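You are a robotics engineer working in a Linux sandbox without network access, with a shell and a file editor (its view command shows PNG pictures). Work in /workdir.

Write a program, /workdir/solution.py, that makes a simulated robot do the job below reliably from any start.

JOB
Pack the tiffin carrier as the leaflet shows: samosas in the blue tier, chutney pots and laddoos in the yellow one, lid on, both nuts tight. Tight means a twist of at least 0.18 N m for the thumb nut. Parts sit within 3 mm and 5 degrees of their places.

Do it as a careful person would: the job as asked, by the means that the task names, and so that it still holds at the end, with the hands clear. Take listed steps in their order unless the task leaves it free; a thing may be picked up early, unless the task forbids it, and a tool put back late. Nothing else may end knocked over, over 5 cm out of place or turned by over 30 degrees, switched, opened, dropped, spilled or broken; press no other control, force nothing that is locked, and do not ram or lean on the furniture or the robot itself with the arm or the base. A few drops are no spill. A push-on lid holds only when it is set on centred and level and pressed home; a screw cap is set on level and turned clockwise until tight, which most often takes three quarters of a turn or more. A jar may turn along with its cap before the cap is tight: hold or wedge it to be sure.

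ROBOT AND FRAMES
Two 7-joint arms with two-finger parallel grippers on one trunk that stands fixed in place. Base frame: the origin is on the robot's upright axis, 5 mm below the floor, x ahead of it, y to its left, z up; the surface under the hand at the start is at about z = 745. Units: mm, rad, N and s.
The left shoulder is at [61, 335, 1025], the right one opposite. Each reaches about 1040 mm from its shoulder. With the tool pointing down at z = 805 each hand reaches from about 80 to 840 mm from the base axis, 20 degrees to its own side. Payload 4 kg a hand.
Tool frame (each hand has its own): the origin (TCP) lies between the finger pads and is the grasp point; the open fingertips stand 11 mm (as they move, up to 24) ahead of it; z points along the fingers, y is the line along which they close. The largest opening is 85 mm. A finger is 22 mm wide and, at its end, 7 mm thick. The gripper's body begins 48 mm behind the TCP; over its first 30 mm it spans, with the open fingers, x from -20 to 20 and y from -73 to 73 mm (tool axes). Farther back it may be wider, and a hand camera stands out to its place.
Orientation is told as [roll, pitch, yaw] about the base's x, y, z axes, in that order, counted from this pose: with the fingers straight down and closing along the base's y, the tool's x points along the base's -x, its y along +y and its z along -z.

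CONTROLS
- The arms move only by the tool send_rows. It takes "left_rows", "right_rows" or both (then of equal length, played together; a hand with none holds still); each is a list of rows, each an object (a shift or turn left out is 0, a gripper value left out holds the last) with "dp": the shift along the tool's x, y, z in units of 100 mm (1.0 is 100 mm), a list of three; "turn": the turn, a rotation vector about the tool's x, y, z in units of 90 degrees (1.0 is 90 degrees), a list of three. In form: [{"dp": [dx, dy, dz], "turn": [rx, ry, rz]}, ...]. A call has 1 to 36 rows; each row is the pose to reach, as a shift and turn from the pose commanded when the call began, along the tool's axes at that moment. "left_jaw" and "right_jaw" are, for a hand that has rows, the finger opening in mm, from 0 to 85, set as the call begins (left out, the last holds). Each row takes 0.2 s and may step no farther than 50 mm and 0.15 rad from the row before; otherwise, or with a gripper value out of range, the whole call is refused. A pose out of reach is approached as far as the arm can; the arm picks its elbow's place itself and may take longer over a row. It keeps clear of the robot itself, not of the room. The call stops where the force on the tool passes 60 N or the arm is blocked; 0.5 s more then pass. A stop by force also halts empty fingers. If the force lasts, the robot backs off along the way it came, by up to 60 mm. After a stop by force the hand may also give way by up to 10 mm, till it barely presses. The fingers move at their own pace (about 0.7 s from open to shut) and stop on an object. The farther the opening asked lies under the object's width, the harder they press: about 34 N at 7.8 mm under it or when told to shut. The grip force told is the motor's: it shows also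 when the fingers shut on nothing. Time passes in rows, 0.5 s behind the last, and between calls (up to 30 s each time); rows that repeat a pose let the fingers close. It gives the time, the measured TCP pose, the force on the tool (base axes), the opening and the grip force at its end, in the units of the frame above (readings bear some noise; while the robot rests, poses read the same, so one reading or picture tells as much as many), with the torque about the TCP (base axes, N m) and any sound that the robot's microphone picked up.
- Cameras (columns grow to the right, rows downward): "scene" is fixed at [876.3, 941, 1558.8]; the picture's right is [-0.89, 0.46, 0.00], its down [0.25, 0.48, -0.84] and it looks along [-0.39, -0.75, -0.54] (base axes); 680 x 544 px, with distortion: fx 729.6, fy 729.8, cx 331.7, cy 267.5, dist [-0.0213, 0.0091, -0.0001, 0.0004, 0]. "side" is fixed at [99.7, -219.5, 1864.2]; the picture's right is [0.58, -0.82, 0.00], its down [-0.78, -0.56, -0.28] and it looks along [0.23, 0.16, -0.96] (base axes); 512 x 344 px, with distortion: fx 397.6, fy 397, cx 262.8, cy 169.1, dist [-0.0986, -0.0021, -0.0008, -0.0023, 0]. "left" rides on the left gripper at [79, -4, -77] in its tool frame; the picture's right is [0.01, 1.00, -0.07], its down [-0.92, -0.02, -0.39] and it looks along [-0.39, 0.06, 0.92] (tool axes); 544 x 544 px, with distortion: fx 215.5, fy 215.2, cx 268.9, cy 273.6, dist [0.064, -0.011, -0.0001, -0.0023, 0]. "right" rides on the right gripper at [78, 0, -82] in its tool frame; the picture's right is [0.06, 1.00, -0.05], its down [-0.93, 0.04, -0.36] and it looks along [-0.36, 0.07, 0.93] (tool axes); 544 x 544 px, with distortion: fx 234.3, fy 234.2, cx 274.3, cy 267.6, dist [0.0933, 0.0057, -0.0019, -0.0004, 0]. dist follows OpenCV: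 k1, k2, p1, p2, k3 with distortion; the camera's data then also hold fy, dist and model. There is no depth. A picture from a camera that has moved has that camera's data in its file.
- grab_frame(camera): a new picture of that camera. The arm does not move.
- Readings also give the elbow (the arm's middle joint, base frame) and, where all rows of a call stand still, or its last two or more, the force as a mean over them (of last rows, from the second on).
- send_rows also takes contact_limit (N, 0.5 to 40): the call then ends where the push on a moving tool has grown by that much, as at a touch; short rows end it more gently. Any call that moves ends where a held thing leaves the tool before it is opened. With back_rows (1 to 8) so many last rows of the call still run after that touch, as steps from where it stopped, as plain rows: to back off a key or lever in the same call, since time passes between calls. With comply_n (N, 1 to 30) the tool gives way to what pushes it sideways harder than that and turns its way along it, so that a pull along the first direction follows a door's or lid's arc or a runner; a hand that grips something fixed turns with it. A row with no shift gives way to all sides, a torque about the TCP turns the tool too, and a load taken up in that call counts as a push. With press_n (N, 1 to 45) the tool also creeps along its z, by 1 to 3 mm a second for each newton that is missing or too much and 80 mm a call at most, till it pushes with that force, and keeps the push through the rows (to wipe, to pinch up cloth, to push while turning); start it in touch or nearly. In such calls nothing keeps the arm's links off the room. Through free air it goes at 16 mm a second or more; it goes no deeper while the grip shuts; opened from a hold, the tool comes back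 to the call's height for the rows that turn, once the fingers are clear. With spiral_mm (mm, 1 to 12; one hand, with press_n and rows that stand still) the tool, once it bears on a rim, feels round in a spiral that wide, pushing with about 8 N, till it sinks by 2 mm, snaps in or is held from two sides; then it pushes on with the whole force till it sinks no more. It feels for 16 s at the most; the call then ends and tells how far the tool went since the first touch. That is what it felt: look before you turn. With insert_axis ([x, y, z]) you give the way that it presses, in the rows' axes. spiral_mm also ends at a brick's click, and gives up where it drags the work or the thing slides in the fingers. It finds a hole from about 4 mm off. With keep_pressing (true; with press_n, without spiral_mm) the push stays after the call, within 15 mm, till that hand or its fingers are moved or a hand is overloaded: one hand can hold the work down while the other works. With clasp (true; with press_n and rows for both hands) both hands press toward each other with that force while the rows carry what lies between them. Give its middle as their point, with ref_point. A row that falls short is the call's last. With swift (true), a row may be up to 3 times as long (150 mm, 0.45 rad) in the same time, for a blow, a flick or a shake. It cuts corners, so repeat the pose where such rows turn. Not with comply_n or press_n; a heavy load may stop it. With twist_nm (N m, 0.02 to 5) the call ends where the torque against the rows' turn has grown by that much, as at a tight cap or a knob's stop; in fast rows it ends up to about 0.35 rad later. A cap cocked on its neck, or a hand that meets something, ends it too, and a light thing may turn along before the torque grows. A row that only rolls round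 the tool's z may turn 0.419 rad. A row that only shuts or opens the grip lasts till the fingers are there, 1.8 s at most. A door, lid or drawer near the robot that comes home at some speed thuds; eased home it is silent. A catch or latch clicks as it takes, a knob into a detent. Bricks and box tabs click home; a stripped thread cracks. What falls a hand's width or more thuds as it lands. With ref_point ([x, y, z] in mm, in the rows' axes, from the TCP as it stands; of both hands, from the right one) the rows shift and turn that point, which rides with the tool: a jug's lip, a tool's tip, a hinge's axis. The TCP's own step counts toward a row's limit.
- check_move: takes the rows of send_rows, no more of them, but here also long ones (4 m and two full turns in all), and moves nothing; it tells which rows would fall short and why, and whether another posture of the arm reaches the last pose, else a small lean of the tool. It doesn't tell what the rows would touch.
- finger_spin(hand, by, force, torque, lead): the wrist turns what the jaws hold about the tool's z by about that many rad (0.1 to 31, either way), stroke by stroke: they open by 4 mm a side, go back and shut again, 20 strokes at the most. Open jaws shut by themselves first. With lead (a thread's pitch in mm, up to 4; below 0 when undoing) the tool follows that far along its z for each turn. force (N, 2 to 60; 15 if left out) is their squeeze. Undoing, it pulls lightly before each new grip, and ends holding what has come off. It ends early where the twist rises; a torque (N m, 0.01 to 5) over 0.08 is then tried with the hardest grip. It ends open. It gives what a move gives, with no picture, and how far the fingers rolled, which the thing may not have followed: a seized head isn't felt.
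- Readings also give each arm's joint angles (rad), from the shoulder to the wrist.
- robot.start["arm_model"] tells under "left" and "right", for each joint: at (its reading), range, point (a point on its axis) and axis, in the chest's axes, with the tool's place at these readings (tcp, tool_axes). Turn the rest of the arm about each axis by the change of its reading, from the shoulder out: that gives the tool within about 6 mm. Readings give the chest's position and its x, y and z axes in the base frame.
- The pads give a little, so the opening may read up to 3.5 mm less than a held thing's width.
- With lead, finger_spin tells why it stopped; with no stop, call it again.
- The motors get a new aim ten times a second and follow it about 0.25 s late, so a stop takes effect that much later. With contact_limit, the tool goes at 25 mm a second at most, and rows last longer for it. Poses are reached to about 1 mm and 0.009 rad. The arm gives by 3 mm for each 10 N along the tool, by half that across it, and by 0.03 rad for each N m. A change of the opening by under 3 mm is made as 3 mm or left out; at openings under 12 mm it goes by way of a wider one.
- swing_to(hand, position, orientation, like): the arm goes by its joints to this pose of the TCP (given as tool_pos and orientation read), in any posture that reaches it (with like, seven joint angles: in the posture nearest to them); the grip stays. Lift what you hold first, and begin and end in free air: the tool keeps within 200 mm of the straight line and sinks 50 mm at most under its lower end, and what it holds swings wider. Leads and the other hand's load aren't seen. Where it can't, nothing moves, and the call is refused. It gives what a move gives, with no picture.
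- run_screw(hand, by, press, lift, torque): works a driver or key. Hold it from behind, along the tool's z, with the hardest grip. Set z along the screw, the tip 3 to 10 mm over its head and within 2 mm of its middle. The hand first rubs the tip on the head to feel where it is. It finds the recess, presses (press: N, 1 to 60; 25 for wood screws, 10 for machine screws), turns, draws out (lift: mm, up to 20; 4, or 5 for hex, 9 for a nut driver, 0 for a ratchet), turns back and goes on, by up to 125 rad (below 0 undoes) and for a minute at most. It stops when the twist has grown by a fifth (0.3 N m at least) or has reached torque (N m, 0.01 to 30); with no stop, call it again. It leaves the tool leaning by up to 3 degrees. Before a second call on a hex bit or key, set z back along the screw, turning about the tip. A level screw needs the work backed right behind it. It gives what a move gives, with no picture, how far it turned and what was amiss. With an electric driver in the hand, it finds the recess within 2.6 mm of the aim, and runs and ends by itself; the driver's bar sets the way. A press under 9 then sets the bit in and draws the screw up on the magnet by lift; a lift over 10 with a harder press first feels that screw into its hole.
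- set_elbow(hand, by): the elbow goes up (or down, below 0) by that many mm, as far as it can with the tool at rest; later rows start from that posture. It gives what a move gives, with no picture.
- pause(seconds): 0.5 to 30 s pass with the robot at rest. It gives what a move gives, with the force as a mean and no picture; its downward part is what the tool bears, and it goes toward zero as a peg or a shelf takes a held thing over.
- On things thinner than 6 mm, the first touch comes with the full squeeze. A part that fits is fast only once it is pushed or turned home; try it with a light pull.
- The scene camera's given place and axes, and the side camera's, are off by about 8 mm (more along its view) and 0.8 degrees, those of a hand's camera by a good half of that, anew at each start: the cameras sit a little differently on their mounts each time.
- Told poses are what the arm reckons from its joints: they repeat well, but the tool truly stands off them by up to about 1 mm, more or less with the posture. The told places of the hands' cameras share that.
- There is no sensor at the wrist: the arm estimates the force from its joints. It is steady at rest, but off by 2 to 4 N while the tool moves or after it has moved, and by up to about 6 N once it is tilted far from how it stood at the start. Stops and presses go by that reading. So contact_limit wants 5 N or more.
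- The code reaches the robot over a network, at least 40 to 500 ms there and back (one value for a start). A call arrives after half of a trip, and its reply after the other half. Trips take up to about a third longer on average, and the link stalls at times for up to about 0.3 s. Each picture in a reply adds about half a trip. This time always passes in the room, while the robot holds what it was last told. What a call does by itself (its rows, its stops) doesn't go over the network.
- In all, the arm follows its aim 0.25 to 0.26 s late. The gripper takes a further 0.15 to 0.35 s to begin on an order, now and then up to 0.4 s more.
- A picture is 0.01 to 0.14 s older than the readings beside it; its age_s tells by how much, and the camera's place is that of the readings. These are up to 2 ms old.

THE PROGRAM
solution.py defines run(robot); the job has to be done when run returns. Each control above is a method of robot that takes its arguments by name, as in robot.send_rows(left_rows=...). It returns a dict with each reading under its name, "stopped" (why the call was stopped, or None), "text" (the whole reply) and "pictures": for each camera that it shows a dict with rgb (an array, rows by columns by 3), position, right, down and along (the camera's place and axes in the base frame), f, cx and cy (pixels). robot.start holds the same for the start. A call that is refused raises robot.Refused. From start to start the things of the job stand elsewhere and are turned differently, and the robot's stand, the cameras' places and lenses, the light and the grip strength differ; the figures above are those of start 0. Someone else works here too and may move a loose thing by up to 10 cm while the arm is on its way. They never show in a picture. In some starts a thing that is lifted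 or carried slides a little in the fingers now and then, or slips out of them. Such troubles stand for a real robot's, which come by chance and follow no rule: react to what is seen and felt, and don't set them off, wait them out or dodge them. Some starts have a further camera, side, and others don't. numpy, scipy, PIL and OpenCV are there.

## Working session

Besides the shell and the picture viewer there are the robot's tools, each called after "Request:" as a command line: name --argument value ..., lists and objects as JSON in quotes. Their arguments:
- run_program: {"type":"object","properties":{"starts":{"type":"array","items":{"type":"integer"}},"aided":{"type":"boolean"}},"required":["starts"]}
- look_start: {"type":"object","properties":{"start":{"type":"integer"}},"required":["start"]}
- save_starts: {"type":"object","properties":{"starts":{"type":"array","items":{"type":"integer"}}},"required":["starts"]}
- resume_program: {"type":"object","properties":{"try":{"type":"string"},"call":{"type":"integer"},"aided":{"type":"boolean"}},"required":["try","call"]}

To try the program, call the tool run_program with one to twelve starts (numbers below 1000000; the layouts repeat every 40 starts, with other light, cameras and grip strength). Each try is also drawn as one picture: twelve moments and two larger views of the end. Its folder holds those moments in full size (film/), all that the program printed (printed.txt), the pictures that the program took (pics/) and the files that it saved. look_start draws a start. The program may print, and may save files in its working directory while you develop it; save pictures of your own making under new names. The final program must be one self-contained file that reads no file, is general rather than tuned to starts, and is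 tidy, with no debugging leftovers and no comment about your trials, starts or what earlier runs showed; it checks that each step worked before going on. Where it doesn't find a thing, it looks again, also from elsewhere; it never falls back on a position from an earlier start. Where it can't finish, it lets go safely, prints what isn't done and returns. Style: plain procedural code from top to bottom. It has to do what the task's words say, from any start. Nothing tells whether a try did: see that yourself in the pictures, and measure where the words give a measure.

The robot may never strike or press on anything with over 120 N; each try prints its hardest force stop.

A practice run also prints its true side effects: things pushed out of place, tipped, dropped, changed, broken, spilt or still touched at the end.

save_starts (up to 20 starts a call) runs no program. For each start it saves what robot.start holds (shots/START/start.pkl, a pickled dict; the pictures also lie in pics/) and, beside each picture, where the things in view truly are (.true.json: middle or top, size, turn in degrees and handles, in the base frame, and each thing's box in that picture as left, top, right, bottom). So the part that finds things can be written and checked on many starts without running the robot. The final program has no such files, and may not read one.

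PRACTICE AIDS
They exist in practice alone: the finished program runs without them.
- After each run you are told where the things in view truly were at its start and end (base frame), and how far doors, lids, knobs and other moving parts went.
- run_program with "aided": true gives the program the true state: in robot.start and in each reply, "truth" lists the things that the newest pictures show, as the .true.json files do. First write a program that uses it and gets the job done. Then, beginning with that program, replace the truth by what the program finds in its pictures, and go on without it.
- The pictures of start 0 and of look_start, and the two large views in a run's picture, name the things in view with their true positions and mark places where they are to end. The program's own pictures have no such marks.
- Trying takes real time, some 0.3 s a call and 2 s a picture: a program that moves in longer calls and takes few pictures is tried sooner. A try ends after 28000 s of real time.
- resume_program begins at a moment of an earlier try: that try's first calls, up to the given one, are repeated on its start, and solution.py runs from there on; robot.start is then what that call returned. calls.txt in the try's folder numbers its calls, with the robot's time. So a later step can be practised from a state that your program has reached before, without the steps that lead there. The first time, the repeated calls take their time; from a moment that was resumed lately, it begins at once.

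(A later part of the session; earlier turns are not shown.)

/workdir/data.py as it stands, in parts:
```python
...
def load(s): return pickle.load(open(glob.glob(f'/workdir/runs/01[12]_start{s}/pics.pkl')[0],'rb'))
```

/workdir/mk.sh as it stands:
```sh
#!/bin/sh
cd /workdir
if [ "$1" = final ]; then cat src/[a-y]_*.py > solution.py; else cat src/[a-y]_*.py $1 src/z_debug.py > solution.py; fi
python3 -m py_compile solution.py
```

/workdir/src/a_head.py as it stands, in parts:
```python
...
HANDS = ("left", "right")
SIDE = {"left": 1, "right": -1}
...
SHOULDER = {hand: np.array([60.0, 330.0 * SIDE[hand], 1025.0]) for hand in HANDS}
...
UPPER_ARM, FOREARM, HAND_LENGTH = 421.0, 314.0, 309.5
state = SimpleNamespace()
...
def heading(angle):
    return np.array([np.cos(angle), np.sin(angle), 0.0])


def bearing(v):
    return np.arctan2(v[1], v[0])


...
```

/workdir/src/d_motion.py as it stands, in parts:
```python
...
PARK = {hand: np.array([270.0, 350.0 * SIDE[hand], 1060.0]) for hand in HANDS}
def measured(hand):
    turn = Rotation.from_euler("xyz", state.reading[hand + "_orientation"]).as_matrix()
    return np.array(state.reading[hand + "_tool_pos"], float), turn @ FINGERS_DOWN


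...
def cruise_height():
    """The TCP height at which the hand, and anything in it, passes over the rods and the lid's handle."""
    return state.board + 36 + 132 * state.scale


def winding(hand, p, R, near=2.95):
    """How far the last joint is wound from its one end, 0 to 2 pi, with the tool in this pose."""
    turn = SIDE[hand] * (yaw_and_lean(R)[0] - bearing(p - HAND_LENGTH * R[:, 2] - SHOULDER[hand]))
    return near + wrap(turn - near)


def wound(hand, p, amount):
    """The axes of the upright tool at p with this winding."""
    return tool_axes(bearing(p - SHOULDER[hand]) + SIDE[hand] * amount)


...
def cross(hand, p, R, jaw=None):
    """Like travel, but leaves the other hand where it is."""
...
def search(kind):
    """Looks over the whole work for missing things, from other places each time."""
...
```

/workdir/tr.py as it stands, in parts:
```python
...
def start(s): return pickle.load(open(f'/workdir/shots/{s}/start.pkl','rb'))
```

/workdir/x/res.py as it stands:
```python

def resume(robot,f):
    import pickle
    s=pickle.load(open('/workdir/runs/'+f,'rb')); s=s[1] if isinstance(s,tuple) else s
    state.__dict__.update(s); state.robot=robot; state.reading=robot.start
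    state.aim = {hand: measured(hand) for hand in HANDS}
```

```bash
cd /workdir && grep -H "SHORT" runs/03[5-9]*/log.txt runs/04[0-4]*/log.txt | sed 's/runs.//; s/.log.txt//; s/  */ /g' | cut -c1-210 | head -50
```

```text
043_start2:576 749 p114 SHORT left [403.3 145.9 909.4] [412.7 149.1 901.6] [ 2.4 4.4 -3.8] [-0.333, 1.086, -1.649, 1.861, 1.079, 1.504, -1.962] True 4.07
043_start2:946 1443 p171 SHORT right [ 270. -350. 1060.] [ 286.6 -339.2 1053.1] [ -33.9 -23.6 -244.2] [-1.353, 0.674, -2.18, 1.991, 0.574, 1.597, 1.36] True 0.50
043_start2:954 1458 p173 SHORT right [ 270. -350. 1060.] [ 276.2 -344.5 1059.2] [-57.2 -29.7 -94.8] [-1.398, 0.665, -2.234, 1.998, 0.564, 1.62, 1.51] True 0.50
043_start42:1256 2208 p157 SHORT right [ 270. -350. 1060.] [ 316.5 -303.1 1035.5] [ 2.2 -6. -608. ] [-0.929, 0.916, -2.171, 1.969, 0.735, 1.747, 0.611] True 0.50
043_start42:1264 2226 p159 SHORT right [ 270. -350. 1060.] [ 301. -300.6 1044.3] [ 0.8 -6.4 -355. ] [-0.942, 0.899, -2.22, 1.977, 0.695, 1.758, 0.836] True 0.50
044_start44:393 576 p76 SHORT right [376.9 -97.3 921.6] [ 511.2 -445.9 921.5] [ -0.6 2.8 -554.3] [-0.524, 0.532, -0.41, 1.62, 0.237, 1.042, -0.808] True 4.07
044_start44:724 1066 p144 SHORT right [ 568.4 -163.5 921.6] [ 374.9 -277.1 920.6] [-0.5 -2.8 1.8] [-0.787, 0.548, -1.34, 2.066, 0.634, 1.035, 1.292] True 1.30
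044_start44:935 1541 p195 SHORT left [ 438.8 -160.8 971.6] [ 487.9 -186. 928.9] [ 428.7 224.3 2877.8] [0.764, 1.276, 1.005, 0.038, -1.318, 1.979, -1.199] True 1.50
044_start44:970 1618 p206 SHORT left [ 496.8 -120.5 921.6] [ 492.8 -120.7 915.5] [ 9.7 3.9 -10. ] [0.942, 0.878, 0.342, 0.939, -0.262, 1.37, 1.812] True 1.48
044_start44:999 1674 p214 SHORT right [509.4 14. 820.8] [507.5 8. 920.3] [-5.7 9.6 -0.1] [0.494, 0.593, -0.175, 1.489, 0.031, 0.892, 0.347] True 2.76
044_start44:1067 1795 p244 SHORT right [ 915.3 -287.8 840.5] [ 918.5 -288.3 914.2] [ 59.8 -86.5 24.2] [0.545, 1.271, 1.278, 0.852, -1.037, 0.778, -0.183] True 3.73
044_start44:1070 1801 p245 SHORT right [ 914.7 -287.6 840. ] [ 913.4 -288.2 897.6] [ 11.2 -61.4 10.7] [0.569, 1.311, 1.309, 0.855, -1.005, 0.778, -0.222] True 3.73
044_start44:1073 1809 p246 SHORT right [ 913. -339.5 838.8] [ 912.1 -346.8 857.9] [ -0.2 -18.8 -10.2] [-0.281, 1.152, -0.307, 0.857, -0.386, 0.555, 1.211] True 2.27
044_start45:696 1207 p134 SHORT right [ 270. -350. 1060.] [ 278.1 -316.9 1054.6] [ -4.4 -5.5 -168. ] [-1.019, 0.895, -2.306, 1.997, 0.642, 1.794, 1.023] True 0.50
044_start45:704 1222 p136 SHORT right [ 270. -350. 1060.] [ 273.9 -315.7 1057.3] [ -4.4 -9.2 -102. ] [-1.037, 0.878, -2.316, 1.998, 0.628, 1.785, 1.096] True 0.50
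044_start47:714 1158 p128 SHORT right [ 270. -350. 1060.] [ 320.2 -297.2 1035.7] [ -4.8 -13.2 -567. ] [-0.892, 0.916, -2.162, 1.962, 0.745, 1.756, 0.625] True 0.50
044_start47:722 1175 p130 SHORT right [ 270. -350. 1060.] [ 306.3 -294.4 1042.3] [ -3.9 -19.2 -418.9] [-0.904, 0.902, -2.21, 1.977, 0.716, 1.761, 0.742] True 0.50
044_start56:754 1235 p134 SHORT right [ 270. -350. 1060.] [ 291.5 -310.8 1050.9] [ 2.1 -14.7 -189. ] [-0.99, 0.899, -2.269, 1.986, 0.674, 1.778, 1.009] True 0.50
044_start56:762 1252 p136 SHORT right [ 270. -350. 1060.] [ 283.5 -311.4 1054.7] [ -6.2 -12.9 -124. ] [-1.012, 0.878, -2.285, 1.988, 0.651, 1.777, 1.079] True 0.50
044_start58:82 170 p28 SHORT right [ 569.7 -183.5 877.3] [ 524.1 -162.6 928.3] [ -2.8 -1.5 -1575.6] [0.241, 0.55, -0.164, 1.515, 0.098, 1.087, -1.503] True 2.92
044_start90:459 666 p87 SHORT right [ 763.6 -464.6 926.2] [ 704.4 -218.3 923.6] [ 30.8 -11.7 -2107.4] [0.19, 1.272, 1.508, 0.033, -1.524, 2.039, -0.12] True 0.87
044_start90:1747 2646 p314 SHORT right [ 270. -350. 1060.] [ 273.4 -355.4 1060.2] [ 1.1 1.7 12. ] [-1.56, 0.63, -2.201, 1.981, 0.494, 1.566, 1.812] True 0.50grep: runs/03[5-9]*/log.txt: No such file or directory
```

```bash
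cd /workdir && awk '$1>=728' runs/049_start86/log.txt | cut -c1-300; awk '$1>=712' runs/044_start47/log.txt | cut -c1-300 | head -8; sed -n 730,745p runs/049_start86/calls.txt; grep -B4 -A2 "576 749 p114 *SHORT" runs/043_start2/log.txt | cut -c1-260
```

```text
yellow[ 624.1 -209.2  751. ] y102.5 t0.0 s0.75 E[ 0.1 -0.2 -0.  -0.5  0. ]
blue[ 419.5 -238.1  750.9] y45.5 t0.0 s0.70 E[ 0.5 -0.1 -0.2 -0.5  0. ]
lid[524.4 300.6 749.9] y98.1 t0.0 s0.91 E[ 0.4  0.6 -1.6  0.1  0. ]
frame[538.4  44.7 750.8] y100.5 t0.0 s0.76 E[ 0.3 -0.3 -0.3 -0.5  0. ]
samosa[329.6 109.  750.7] y109.8 t0.0 s0.93 E[ 0.2  0.  -1.  -0.2  0. ]
laddoo[406.1 257.  750.2] y-0.0 t0.0 s0.93 E[ 1.1  0.  -1.4  0.   0. ]
samosa[355.5 -55.4 750.3] y67.3 t0.0 s0.92 E[-0.1  0.1 -1.3  0.3  0. ]
samosa[379.3 156.1 750.6] y24.9 t0.0 s0.92 E[ 0.7  0.3 -1.1 -0.1  0. ]
samosa[313.  188.7 750.2] y64.9 t0.0 s0.91 E[ 0.3  0.2 -1.4 -0.1  0. ]
nut[616.5 186.4 749.7] y-0.0 t0.0 s0.90 E[ 0.5 -0.6 -1.3  0.   0. ]
nut[320.5   1.9 750.3] y0.0 t0.0 s0.84 E[ 0.5 -0.1 -0.7  0.   0. ]
laddoo[279.8 440.1 746.1] y0.0 t0.0 s0.81 E[  0.8  -0.9   1.6   0.  139. ]
pot[414.5 419.7 748. ] y0.2 t18.3 s0.77 E[ 1.  -0.4 -1.1  0.  16. ]
pot[365.3 295.  750.2] y0.0 t0.0 s0.74 E[ 0.3 -0.  -1.1  0.   0. ]
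728 1132 p167       . l {'twist_nm': 0.3, 'left_jaw': 0.0} [523.9, 128.1, 872.1] F [0.1, -1.2, 4.0] T -0.1  w 25.2 67.6 stopped in row 6 (left hand): the torque grew by the amount asked; the commanded pose is now the measured one
728 1133 p167     roll [1] [1] 0.04 0 = stopped in row 6 (left hand): the torque grew by the amount asked; the l a0.05 T-0.10 F4 w25 0.3
729 1133 p167       . r {'twist_nm': 0.3, 'right_jaw': 0.0} [553.2, -40.9, 871.6] F [2.3, 2.2, 2.2] T -0.16  w 25.2 67.8 stopped in row 12 (right hand): the torque grew by the amount asked; the commanded pose is now the measured one
729 1137 p167     roll [1] [1] 0.04 0 = stopped in row 12 (right hand): the torque grew by the amount asked; t r a1.98 T-0.16 F4 w25 0.3
729 1137 p167   pull_tight [2] = True 
734 1144 p167     . r {} [341.7, -248.9, 1023.3] F [1.8, -0.7, 3.2] T 0.06  w 39.9 0.0 hardest press of base, trunk or arm so far: 59 N stops so far: 1 stopped in row 24 (right hand): the arm was blocked (upper arm on something outside);
734 1150 p167     SHORT right [ 270. -350. 1060.] [ 341.7 -248.9 1023.3] [   2.    -3.7 -969. ] [-0.695, 0.941, -2.068, 1.918, 0.808, 1.733, 0.124] True 0.50
735 1150 p167     . l {} [483.9, -10.0, 918.2] F [-1.0, 0.9, 2.4] T 0.04  w 39.9 0.0 hardest press of base, trunk or arm so far: 59 N stops so far: 1
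737 1154 p168     . l {} [467.9, 74.9, 918.2] F [-2.3, -0.9, 0.8] T 0.03  w 39.9 0.1 hardest press of base, trunk or arm so far: 59 N stops so far: 1
738 1155 p169       locate lid[538.5  43.2 836.8] y99.3 t0.0 s0.70P E[ 0.5  0.2 -1.7  0.3  0. ] [2] = True 
738 1155 p169     locate_carrier [2] = True frame[538.5  43.5 749.9] y99.5 t0.0 s0.77P E[ 0.5 -0.5 -1.3  0.5  0. ]
738 1155 p169     locate nut[524.4 128.6 843.3] y44.3 t0.0 s0.89P E[ 0.4 -0.4 -0.7  0.   0. ] [2] = True 
738 1155 p169     locate nut[552.3 -40.9 843.2] y-0.9 t0.0 s0.83P E[ 0.3  0.1 -0.8  0.   0. ] [2] = True 
738 1155 p169   look_at_nuts [2] = True gaps[0.8 0.7] TRUE [538.0, 44.0] y-81.0 nuts[(851.0, 295.0), (851.0, 332.0)] [[799.0, 838.0], [838.0, 877.0]]
738 1155 p169 tighten_nuts = True 
739 1155 p169 . l {'left_jaw': 49.9} [468.0, 74.9, 918.3] F [-2.2, -0.7, 0.6] T 0.04  w 50.1 0.1 hardest press of base, trunk or arm so far: 59 N stops so far: 1
740 1158 p169 . l {} [468.2, 75.9, 948.4] F [-1.8, -2.3, 1.1] T -0.05  w 50.1 0.1 hardest press of base, trunk or arm so far: 59 N stops so far: 1
741 1159 p169 . l {} [270.8, 351.1, 1060.4] F [-1.2, 0.0, 1.6] T -0.07  w 50.1 0.0 hardest press of base, trunk or arm so far: 59 N stops so far: 1
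742 1164 p169 . r {} [322.8, -248.1, 1030.9] F [0.5, 0.2, 2.7] T 0.01  w 39.9 0.0 hardest press of base, trunk or arm so far: 59 N stops so far: 2 stopped in row 3 (right hand): the arm was blocked (upper arm on something outside); 
742 1166 p169 SHORT right [ 270. -350. 1060.] [ 322.8 -248.1 1030.9] [   5.8   -4.7 -730.1] [-0.707, 0.927, -2.122, 1.943, 0.77, 1.74, 0.319] True 0.50
yellow[ 582.  -308.6  743. ] y145.1 t0.0 s0.76 E[-0.  -0.6  0.2  0.1  0. ]
blue[ 401.  -358.8  743.4] y166.4 t0.0 s0.71 E[-0.   0.2  0.6  0.4  0. ]
lid[577.1 184.3 741.6] y9.6 t0.0 s0.85 E[ 0.1  0.3 -0.6 -0.4  0. ]
frame[524.4 -53.1 743. ] y108.5 t0.0 s0.73 E[-0.6 -0.1  0.6 -0.5  0. ]
laddoo[329.  120.6 742.5] y-0.0 t0.0 s0.93 E[-1.  -0.4  0.2  0.   0. ]
samosa[ 339.4 -189.3  743. ] y19.4 t0.0 s0.93 E[-0.  -0.6  0.5 -0.6  0. ]
samosa[ 395.8 -113.6  742.5] y107.7 t0.0 s0.93 E[-0.6  0.2  0.  -0.3  0. ]
laddoo[419.  228.6 742.3] y-0.0 t0.0 s0.91 E[-0.  -0.4 -0.1  0.   0. ]
730 1139.0 s send_rows
731 1140.6 s send_rows
732 1142.5 s send_rows
733 1144.1 s send_rows
734 1150.3 s send_rows
735 1153.7 s send_rows
736 1153.8 s grab_frame
737 1155.0 s send_rows
738 1155.1 s grab_frame
739 1157.5 s send_rows
740 1159.0 s send_rows
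741 1163.8 s send_rows
742 1165.8 s send_rows
570 738 p113     fit_in_hand left [1] = True laddoo[415.9 222.9 797.9] y-79.3 t66.2 s0.97 E[ 0.8 -0.1  1.2  0.  67. ] in[-13.7  -0.1  11.9]
571 738 p114     fit_in_hand left [1] = True laddoo[415.8 222.8 797.9] y-79.3 t66.2 s0.97 E[ 0.7 -0.2  1.1  0.  67. ] in[-13.8  -0.1  11.8]
572 738 p114     . l {'contact_limit': 7} [416.8, 222.8, 774.0] F [-0.3, 0.4, 0.1] T -0.06  w 33.9 1.4 
573 741 p114     . l {'contact_limit': 5} [417.0, 222.9, 771.9] F [0.0, 0.0, 2.0] T 0.02  w 34.5 1.7 
576 749 p114     SHORT left [403.3 145.9 909.4] [412.7 149.1 901.6] [ 2.4  4.4 -3.8] [-0.333, 1.086, -1.649, 1.861, 1.079, 1.504, -1.962] True 4.07
578 750 p114       . l {'hand': 'left', 'position': [370.0, 350.0, 1060.0], 'orientation': [0, 0, 1.0], 'like': [0, 0.2, 0, 1.8, 0, 1.15, 2.141592653589793]} [369.8, 349.9, 1060.0] F [-0.3, 1.2, -2.2] T -0.25  w 39.3 0.1 
578 763 p114     unwind left = None 
```

```bash
cd /workdir && for f in runs/*/log.txt; do l=$(grep -m1 "hardest press" $f); [ -n "$l" ] && echo "$f $(echo $l | cut -c1-330) | max $(grep -o 'so far: [0-9]* N' $f | tail -1)"; done; ls runs | cut -c1-3 | uniq -c | tr '\n' ' '; ls runs/049_start86/film; python3 - <<'E'
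import pickle
s=pickle.load(open('/workdir/shots/0/start.pkl','rb'))
print(s['arm_model']['right']); print([k for k in s])
E
```

```text
runs/031_start2/log.txt 1028 1941 p266 . r {} [316.2, -304.3, 1038.4] F [2.5, 1.3, 1.3] T -0.05 w 50.1 0.1 hardest press of base, trunk or arm so far: 54 N stops so far: 2 stopped in row 23 (right hand): the arm was blocked; the commanded pose is now the me | max so far: 54 N
runs/034_start42/log.txt 566 1084 p155 . r {} [272.3, -336.4, 1061.5] F [1.0, 2.1, 0.3] T -0.1 w 58.1 0.0 hardest press of base, trunk or arm so far: 140 N stops so far: 2 stopped in row 23 (right hand): the arm was blocked (upper arm on something outside) | max so far: 140 N
runs/034_start50/log.txt 759 1238 p189 . r {} [284.7, -319.6, 1054.1] F [0.1, -1.7, 0.9] T 0.13 w 40.0 0.1 hardest press of base, trunk or arm so far: 82 N stops so far: 1 stopped in row 29 (right hand): the arm was blocked (upper arm on something outside); | max so far: 82 N
runs/043_start2/log.txt 946 1436 p171 . r {} [286.6, -339.2, 1053.1] F [0.6, 1.5, -0.7] T 0.06 w 39.9 0.0 hardest press of base, trunk or arm so far: 90 N stops so far: 1 stopped in row 30 (right hand): the arm was blocked (upper arm on something outside); | max so far: 103 N
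runs/043_start42/log.txt 1256 2200 p157 . r {} [316.5, -303.1, 1035.5] F [0.5, -0.3, 0.3] T 0.0 w 39.5 0.0 hardest press of base, trunk or arm so far: 57 N stops so far: 1 stopped in row 27 (right hand): the arm was blocked (upper arm on something outside); | max so far: 60 N
runs/044_start45/log.txt 696 1199 p134 . r {} [278.1, -316.9, 1054.6] F [1.4, -0.6, -1.0] T -0.14 w 39.9 0.1 hardest press of base, trunk or arm so far: 60 N stops so far: 1 stopped in row 32 (right hand): the arm was blocked (upper arm on something outside); | max so far: 60 N
runs/044_start47/log.txt 714 1152 p128 . r {} [320.2, -297.2, 1035.7] F [-0.7, -1.1, 0.0] T 0.07 w 39.9 0.1 hardest press of base, trunk or arm so far: 91 N stops so far: 1 stopped in row 24 (right hand): the arm was blocked (upper arm on something outside); | max so far: 91 N
runs/044_start56/log.txt 754 1228 p134 . r {} [291.5, -310.8, 1050.9] F [1.1, 1.2, -0.2] T -0.07 w 40.5 0.0 hardest press of base, trunk or arm so far: 64 N stops so far: 1 stopped in row 27 (right hand): the arm was blocked; the commanded pose is now the me | max so far: 64 N
runs/049_start86/log.txt 734 1144 p167 . r {} [341.7, -248.9, 1023.3] F [1.8, -0.7, 3.2] T 0.06 w 39.9 0.0 hardest press of base, trunk or arm so far: 59 N stops so far: 1 stopped in row 24 (right hand): the arm was blocked (upper arm on something outside); | max so far: 59 N
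      1 002       1 003       1 004       1 005       1 006       1 007       1 008       1 009       1 010       2 011      10 012       2 013       3 014       4 015       2 016       2 017       5 018       3 019       1 020       1 021       1 022       1 023       7 024       1 025       1 026       4 027       8 028       1 029       1 030       6 031       1 032      10 033       8 034       1 035       1 036       1 037       1 038       1 039       8 040       1 041       4 042       8 043      12 044       3 045       1 046       1 047       1 048      12 049 00_0s.png
01_43s.png
02_101s.png
03_148s.png
04_209s.png
05_291s.png
06_362s.png
07_503s.png
08_695s.png
09_857s.png
10_1003s.png
11_1166s.png
{'at': [-0.48276, 0.55606, -1.13551, 1.49383, 0.50545, 1.41249, 2.4658], 'range': [[-3.05433, 3.05433], [-2.19911, 2.19911], [-3.05433, 3.05433], [0.03491, 2.53073], [-3.05433, 3.05433], [-2.04204, 2.04204], [-3.05433, 3.05433]], 'point': [[60.0, -330.0, -128.4], [57.5, -334.8, 0.0], [152.9, -392.0, 178.7], [248.2, -438.9, 360.4], [406.0, -305.8, 330.8], [487.6, -240.4, 314.2], [487.6, -240.1, 146.8]], 'axis': [[0.0, 0.0, 1.0], [0.4642, 0.8857, 0.0], [-0.4675, 0.245, -0.8493], [-0.4864, 0.731, 0.4786], [-0.7719, -0.6162, 0.1566], [-0.6238, 0.7816, 0.0005], [-0.0004, -0.001, 1.0]], 'slides': [False, False, False, False, False, False, False], 'tcp': [487.6, -239.9, 4.7], 'tool_axes': [[-1.0, 0.0022, -0.0004], [0.0022, 1.0, 0.001], [0.0004, 0.001, -1.0]]}
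['stopped', 'text', 'clock', 'left_tool_pos', 'left_orientation', 'left_wrist_force', 'left_torque', 'left_grip_width', 'left_finger_force', 'left_joint angles', 'left_elbow', 'right_tool_pos', 'right_orientation', 'right_wrist_force', 'right_torque', 'right_grip_width', 'right_finger_force', 'right_joint angles', 'right_elbow', 'chest position', 'chest axes', 'pictures', 'arm_model']
```

View /workdir/runs/049_start86/film.png

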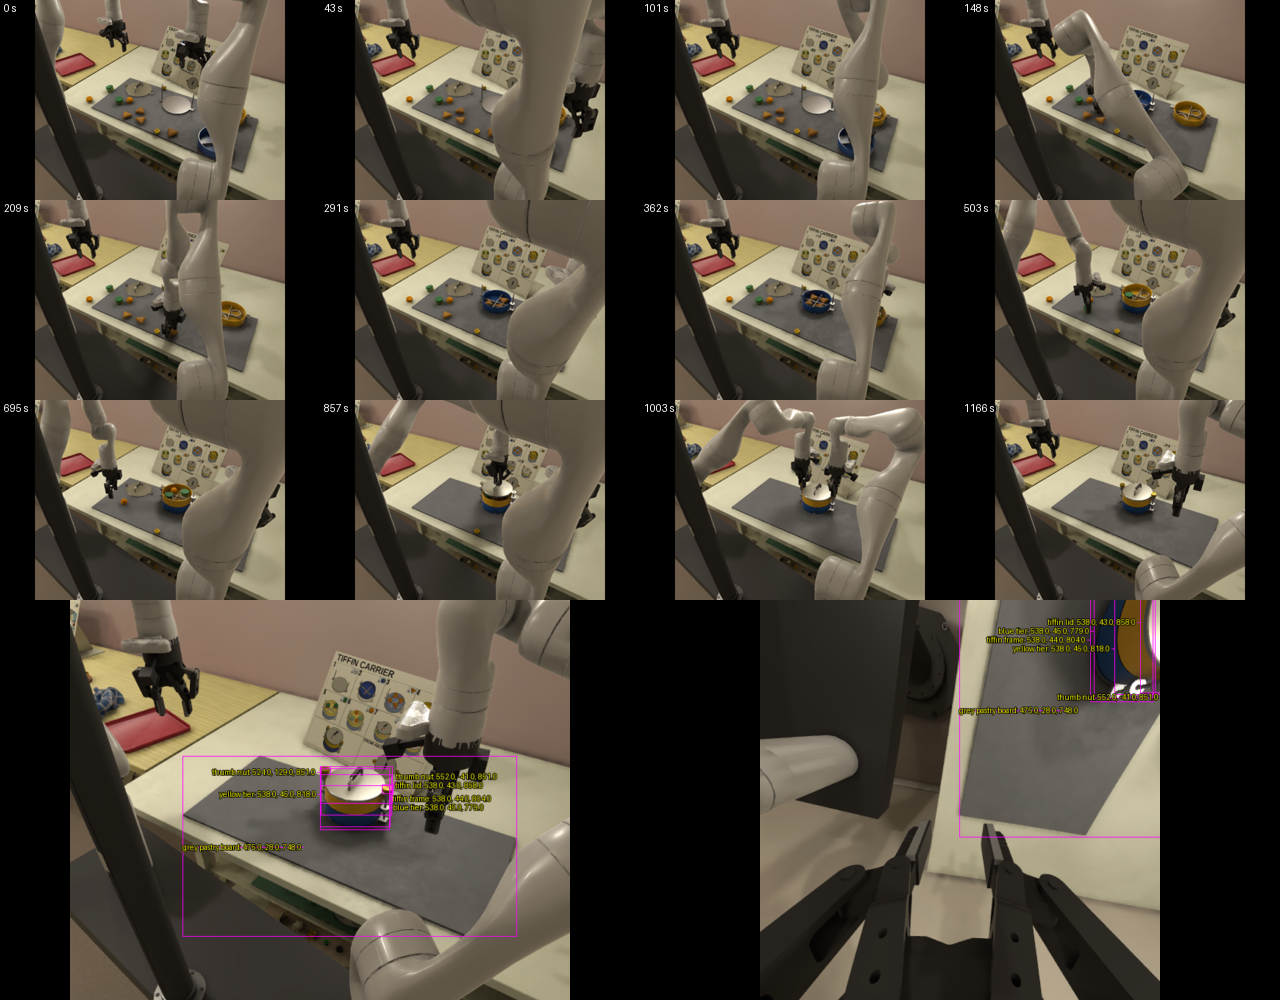

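```bash
cd /workdir && cat > fk.py <<'E'
import pickle,numpy as np,cv2
M=pickle.load(open('/workdir/shots/0/start.pkl','rb'))['arm_model']
def fk(hand,q):
    m=M[hand]; R=np.eye(3); t=np.zeros(3); out=[]
    for a,p,ax,qi in zip(m['at'],m['point'],m['axis'],q):
        p=np.array(p); out.append(R@p+t)
        r=cv2.Rodrigues(np.array(ax)*(qi-a))[0]
        t=R@(p-r@p)+t; R=R@r
    out.append(R@np.array(m['tcp'])+t)
    return np.array(out)+[0,0,1025]
E
python3 - <<'E'
import sys; sys.path.insert(0,'/workdir')
from fk import *
import glob,re,json
np.set_printoptions(precision=0,suppress=True,linewidth=200)
for f in sorted(glob.glob('/workdir/runs/*/log.txt')):
    L=open(f).read().split('\n')
    for i,l in enumerate(L):
        if 'was blocked' in l and 'SHORT' in L[i+1]:
            q=eval(re.findall(r'\[[^\[\]]*,[^\[\]]*\]',L[i+1])[-1]); h=L[i+1].split('SHORT ')[1].split()[0]
            P=fk(h,q); print(f.split('/')[3],h,'elbow',P[3],'wrist',P[5],'tcp',P[7],re.search(r'blocked[^;]*',l).group(0))
for s in range(20):
    d=pickle.load(open('/workdir/shots/%d/start.pkl'%s,'rb'))
    print(s,{k:v['position'] for k,v in d['pictures'].items() if k in('scene','side')},d['left_elbow'],d['right_elbow'])
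E
```

```text
031_start2 right elbow [ 242. -604. 1288.] wrist [ 314. -304. 1348.] tcp [ 316. -304. 1039.] blocked
034_start42 right elbow [  62. -580. 1364.] wrist [ 270. -344. 1368.] tcp [ 272. -344. 1059.] blocked (upper arm on something outside)
034_start42 right elbow [  95. -583. 1359.] wrist [ 267. -320. 1371.] tcp [ 272. -336. 1062.] blocked (upper arm on something outside)
034_start50 right elbow [ 208. -617. 1296.] wrist [ 283. -319. 1364.] tcp [ 285. -320. 1054.] blocked (upper arm on something outside)
034_start50 right elbow [ 203. -616. 1299.] wrist [ 274. -318. 1368.] tcp [ 276. -319. 1059.] blocked (upper arm on something outside)
043_start2 right elbow [ 101. -586. 1357.] wrist [ 281. -328. 1363.] tcp [ 287. -339. 1053.] blocked (upper arm on something outside)
043_start2 right elbow [  89. -585. 1359.] wrist [ 268. -327. 1368.] tcp [ 277. -344. 1060.] blocked (upper arm on something outside)
043_start42 right elbow [ 246. -604. 1285.] wrist [ 315. -303. 1345.] tcp [ 317. -303. 1036.] blocked (upper arm on something outside)
043_start42 right elbow [ 239. -603. 1291.] wrist [ 299. -301. 1354.] tcp [ 301. -300. 1045.] blocked (forearm on something outside)
044_start45 right elbow [ 217. -615. 1292.] wrist [ 276. -315. 1364.] tcp [ 278. -317. 1055.] blocked (upper arm on something outside)
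044_start45 right elbow [ 209. -614. 1297.] wrist [ 271. -314. 1367.] tcp [ 274. -315. 1058.] blocked (upper arm on something outside)
044_start47 right elbow [ 256. -597. 1285.] wrist [ 317. -294. 1345.] tcp [ 320. -297. 1036.] blocked (upper arm on something outside)
044_start47 right elbow [ 250. -597. 1290.] wrist [ 301. -293. 1352.] tcp [ 306. -295. 1043.] blocked (upper arm on something outside)
044_start56 right elbow [ 226. -611. 1291.] wrist [ 287. -311. 1360.] tcp [ 291. -311. 1051.] blocked
044_start56 right elbow [ 217. -610. 1297.] wrist [ 280. -310. 1365.] tcp [ 284. -312. 1055.] blocked (upper arm on something outside)
049_start86 right elbow [ 309. -557. 1277.] wrist [ 341. -249. 1333.] tcp [ 342. -249. 1023.] blocked (upper arm on something outside)
049_start86 right elbow [ 304. -558. 1282.] wrist [ 321. -250. 1340.] tcp [ 323. -248. 1031.] blocked (upper arm on something outside)
0 {'scene': array([ 876.,  941., 1559.]), 'side': array([ 100., -220., 1864.])} [224.2, 296.9, 1411.0] [248.0, -438.8, 1385.2]
1 {'scene': array([ 100.,  607., 1455.]), 'side': array([ 162., -140., 1836.])} [155.1, 341.0, 1434.9] [225.0, -467.0, 1386.9]
2 {'scene': array([ 890.,  430., 1659.]), 'side': array([ 168.,  213., 1855.])} [227.1, 388.2, 1407.1] [237.0, -434.1, 1392.0]
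3 {'scene': array([ 843., -473., 1681.]), 'side': array([ 105.,   24., 2157.])} [201.9, 325.0, 1420.8] [247.1, -418.1, 1390.9]
4 {'scene': array([ 285.,  707., 1451.]), 'side': array([ -11.,  -34., 1818.])} [214.0, 269.1, 1412.0] [228.0, -449.0, 1392.1]
5 {'scene': array([ 930.,  815., 1800.]), 'side': array([  48.,   28., 1836.])} [250.9, 432.0, 1385.9] [274.0, -382.2, 1382.9]
6 {'scene': array([ -25.,  758., 1371.]), 'side': array([ 137.,   36., 1822.])} [196.1, 310.9, 1422.9] [174.0, -240.1, 1420.2]
7 {'scene': array([ 246.,  666., 1386.]), 'side': array([  82.,  -76., 1760.])} [200.0, 337.0, 1421.9] [189.0, -365.9, 1423.9]
8 {'scene': array([ 768.,  514., 1502.]), 'side': array([ -48.,  104., 2138.])} [151.0, 335.0, 1436.2] [247.0, -427.9, 1389.0]
9 {'scene': array([ 163., 1030., 1584.]), 'side': array([-120., -162., 2174.])} [171.2, 243.1, 1421.1] [230.9, -256.0, 1402.0]
10 {'scene': array([1180., -329., 1729.]), 'side': array([ 503.,  -42., 1902.])} [278.9, 453.9, 1362.1] [239.0, -404.1, 1399.1]
11 {'scene': array([  28.,  252., 1698.]), 'side': array([ -95., -274., 2144.])} [299.1, 281.0, 1367.1] [234.8, -188.9, 1381.1]
12 {'scene': array([-133.,  277., 1623.]), 'side': array([ 100., -308., 2220.])} [219.6, 271.1, 1409.0] [304.0, -327.0, 1368.0]
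13 {'scene': array([  23.,  251., 1718.]), 'side': array([  96., -101., 2211.])} [199.9, 334.9, 1422.0] [236.0, -458.8, 1385.0]
14 {'scene': array([ 414.,  728., 1451.]), 'side': array([ 399.,  -51., 1857.])} [210.8, 405.0, 1410.8] [175.0, -380.1, 1426.0]
15 {'scene': array([  -2.,  384., 1636.]), 'side': array([ 104.,  129., 2183.])} [274.0, 366.9, 1386.3] [216.9, -416.0, 1405.0]
16 {'scene': array([ 964.,   81., 1722.]), 'side': array([ 108.,   25., 2241.])} [189.0, 308.1, 1425.0] [156.1, -245.0, 1425.9]
17 {'scene': array([ 117.,  890., 1623.]), 'side': array([ 309.,  -49., 1876.])} [196.1, 349.9, 1423.1] [232.0, -445.1, 1391.9]
18 {'scene': array([ 343.,  682., 1418.]), 'side': array([ 289., -157., 1876.])} [223.1, 307.0, 1412.0] [256.2, -501.9, 1354.9]
19 {'scene': array([ 776.,  582., 1397.]), 'side': array([ 279., -125., 1878.])} [210.2, 334.0, 1418.2] [239.1, -209.0, 1386.1]
```

```bash
cd /workdir && python3 - <<'E'
import cv2,glob,numpy as np
ims=[cv2.resize(cv2.imread(sorted(glob.glob('runs/%s/film/*'%r))[-1]),(560,448)) for r in ('044_start45','044_start47','044_start56','043_start42')]
cv2.imwrite('v/a.png',np.vstack([np.hstack(ims[:2]),np.hstack(ims[2:])]))
E
cat runs/049_start86/pics/000_scene.json | head -c 300; for r in 044_start45 044_start47 044_start56 043_start42 034_start50; do echo; python3 -c "
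import json;print(json.load(open('runs/$r/pics/000_scene.json'))['position'])"; done; tail -3 runs/049_start86/printed.txt
```

```text
{"position": [-191.4, -410.2, 1453.3], "right": [0.6164, -0.7874, 0.0], "down": [-0.4661, -0.3649, -0.8059], "along": [0.6346, 0.4968, -0.592], "f": 573.6, "cx": 342.2, "cy": 270.0, "fy": 573.7, "dist": [-0.0385, -0.003, -0.0008, 0.0004, 0], "model": "radial", "age_s": 0.119}
[747.9, 993.4, 1695.4]

[333.0, 653.8, 1429.4]

[908.4, 515.8, 1532.1]

[943.4, -603.9, 1623.5]

[1078.9, 451.2, 1643.9]
The tiffin carrier is packed and both nuts are tight.
cpu 31 {'settle': 15, 'set_down': 3}
```

View /workdir/v/a.png

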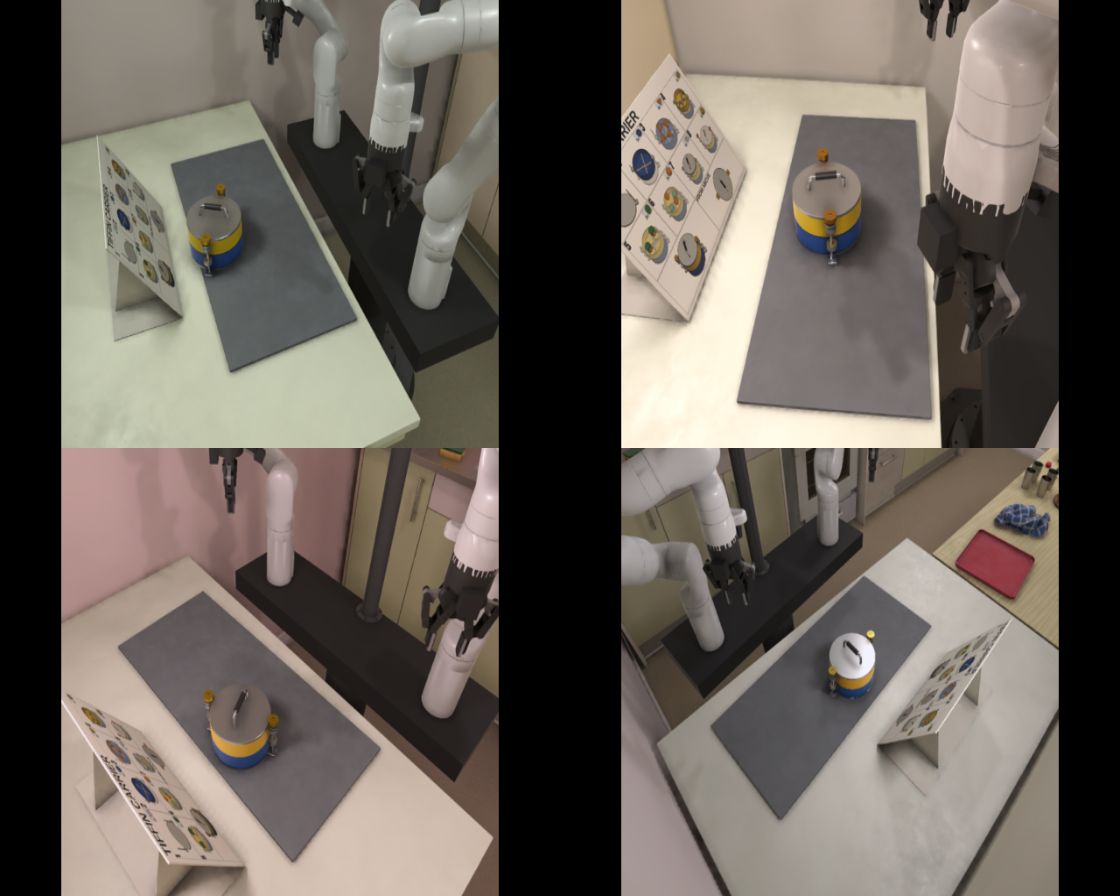

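```bash
cd /workdir && cat > x/elb.py <<'E'
exec(open('/workdir/x/res.py').read())
def el(h):
    p,R=measured(h); w=p-HAND_LENGTH*R[:,2]-SHOULDER[h]; e=np.array(state.reading[h+'_elbow'])-SHOULDER[h]
    return '%s t%.1f tcp%s elbow%s out%.0f wind%.1f q%s'%(h[0],state.reading['clock'],p,state.reading[h+'_elbow'],SIDE[h]*e@heading(bearing(w)+np.pi/2),winding(h,p,R),np.array(state.reading[h+'_joint angles']))
def do_job():
    resume(state.robot,'049_start86/dbg.pkl')
    for h in HANDS: print(el(h))
    for h in ('right','left'):
        state.reading=state.robot.set_elbow(hand=h,by=200); print(state.reading['text'].split(']]')[-1]); print(el(h))
        p0,R0=state.aim[h]; w0=winding(h,p0,R0)
        for s in (0.33,0.66,1):
            p=p0+(PARK[h]-p0)*s; p[2]=max(p[2],cruise_height())
            cross(h,p,wound(h,p,w0+(0.5-w0)*s)); print(el(h))
        state.reading=state.robot.set_elbow(hand=h,by=200); print(state.reading['text'].split(']]')[-1]); print(el(h))
def clear_hands(): pass
def open_steps(): return []
E
./mk.sh x/elb.py
```

```text
(no output)
```

Request:
resume_program --try "049_start86" --call 733 --aided true

```text
start 86: the program ran to its end; ended at 1171 s after 10 calls; force stops 0; side effects: none; picture: runs/050_start86/film.png
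truly, at the start (base frame, mm): tiffin frame middle [538.0, 45.0, 804.0], turned -79.0 degrees; blue tier middle [419.0, -238.0, 771.0], turned 46.0 degrees; yellow tier middle [624.0, -209.0, 771.0], turned -77.0 degrees; samosa middle [374.0, 159.0, 762.0], turned 55.0 degrees; samosa middle [307.0, 188.0, 762.0], turned 95.0 degrees; samosa middle [359.0, -60.0, 762.0], turned -143.0 degrees; samosa middle [335.0, 108.0, 762.0], turned -100.0 degrees; chutney pot middle [413.0, 425.0, 764.0], turned -54.0 degrees; laddoo middle [279.0, 441.0, 760.0], turned -29.0 degrees; chutney pot middle [365.0, 295.0, 767.0], turned -23.0 degrees; laddoo middle [405.0, 257.0, 767.0], turned 3.0 degrees; tiffin lid middle [524.0, 300.0, 771.0], turned 98.0 degrees; thumb nut middle [320.0, 2.0, 758.0], turned -133.0 degrees; thumb nut middle [616.0, 187.0, 758.0], turned -42.0 degrees; grey pastry board middle [475.0, 27.0, 748.0], turned -82.0 degrees; tiffin carrier leaflet middle [811.0, 156.0, 881.0], turned -96.0 degrees
truly, at the end (base frame, mm): tiffin frame middle [538.0, 44.0, 804.0], turned -81.0 degrees; blue tier middle [538.0, 45.0, 779.0], turned 100.0 degrees; yellow tier middle [538.0, 45.0, 818.0], turned -81.0 degrees; samosa middle [499.0, 75.0, 773.0], turned 54.0 degrees; samosa middle [556.0, 80.0, 773.0], turned 85.0 degrees; samosa middle [578.0, 16.0, 773.0], turned -127.0 degrees; samosa middle [520.0, 11.0, 773.0], turned -97.0 degrees; chutney pot middle [574.0, 20.0, 818.0], turned 35.0 degrees; laddoo middle [514.0, 9.0, 818.0], turned 21.0 degrees; chutney pot middle [503.0, 70.0, 818.0], turned -33.0 degrees; laddoo middle [563.0, 80.0, 818.0], turned 31.0 degrees; tiffin lid middle [538.0, 43.0, 858.0], turned 99.0 degrees; thumb nut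 middle [524.0, 129.0, 851.0], turned -146.0 degrees; thumb nut middle [552.0, -41.0, 851.0], turned -109.0 degrees
l t1144.1 tcp[524.9 128.3 902.3] elbow[235.0, 0.1, 1219.0] out-232 wind5.3 q[ 1.1  1.1  1.6  1.6 -1.1  1.6 -1.3]
r t1144.1 tcp[552.4 -40.8 901.6] elbow[390.0, -298.8, 1284.0] out140 wind4.9 q[ 0.1  0.9 -0.9  1.2  0.7  1.3 -2.2]

r t1146.1 tcp[552.5 -40.5 902.2] elbow[336.0, -235.0, 1328.1] out58 wind4.9 q[ 0.4  0.8 -0.3  1.2  0.3  1.2 -2. ]
r t1149.3 tcp[ 459.1 -142.6  953.4] elbow[258.8, -346.8, 1394.9] out99 wind3.5 q[-0.   0.5 -0.7  1.6  0.4  1.1 -0.7]
r t1152.1 tcp[ 364.9 -244.3 1006.4] elbow[129.0, -419.1, 1429.9] out104 wind2.0 q[-0.8  0.3 -1.3  1.9  0.3  1.2  0.8]
r t1155.5 tcp[ 272.5 -345.  1059.4] elbow[57.1, -573.9, 1367.9] out244 wind0.6 q[-1.5  0.6 -2.2  2.   0.5  1.6  1.7]

stops so far: 1
r t1158.5 tcp[ 272.5 -344.9 1059.4] elbow[-37.0, -361.0, 1433.0] out37 wind0.6 q[-2.7  0.2 -2.7  2.   0.1  1.4  2.5]

stops so far: 1
l t1161.3 tcp[525.1 128.3 902.5] elbow[253.2, 177.9, 1366.2] out-62 wind5.3 q[ 0.7  0.6  0.5  1.5 -0.3  1.1 -1.9]
l t1164.7 tcp[440.5 201.9 954.2] elbow[183.1, 280.0, 1423.9] out-8 wind3.7 q[ 0.4  0.3  0.1  1.8 -0.1  1.  -0.5]
l t1167.7 tcp[ 356.2  274.8 1006.6] elbow[76.2, 333.0, 1445.0] out6 wind2.1 q[ 0.2  0.  -0.   2.   0.   1.1  1. ]
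l t1170.5 tcp[ 269.7  350.7 1059.5] elbow[-37.0, 354.1, 1434.0] out33 wind0.5 q[ 0.2 -0.2  0.2  2.   0.1  1.4  2.6]

stops so far: 1
l t1171.4 tcp[ 270.   350.6 1059.5] elbow[-35.9, 352.9, 1434.1] out32 wind0.5 q[ 0.2 -0.2  0.2  2.   0.1  1.4  2.6]
The tiffin carrier is packed and both nuts are tight.
cpu 0 {}
```

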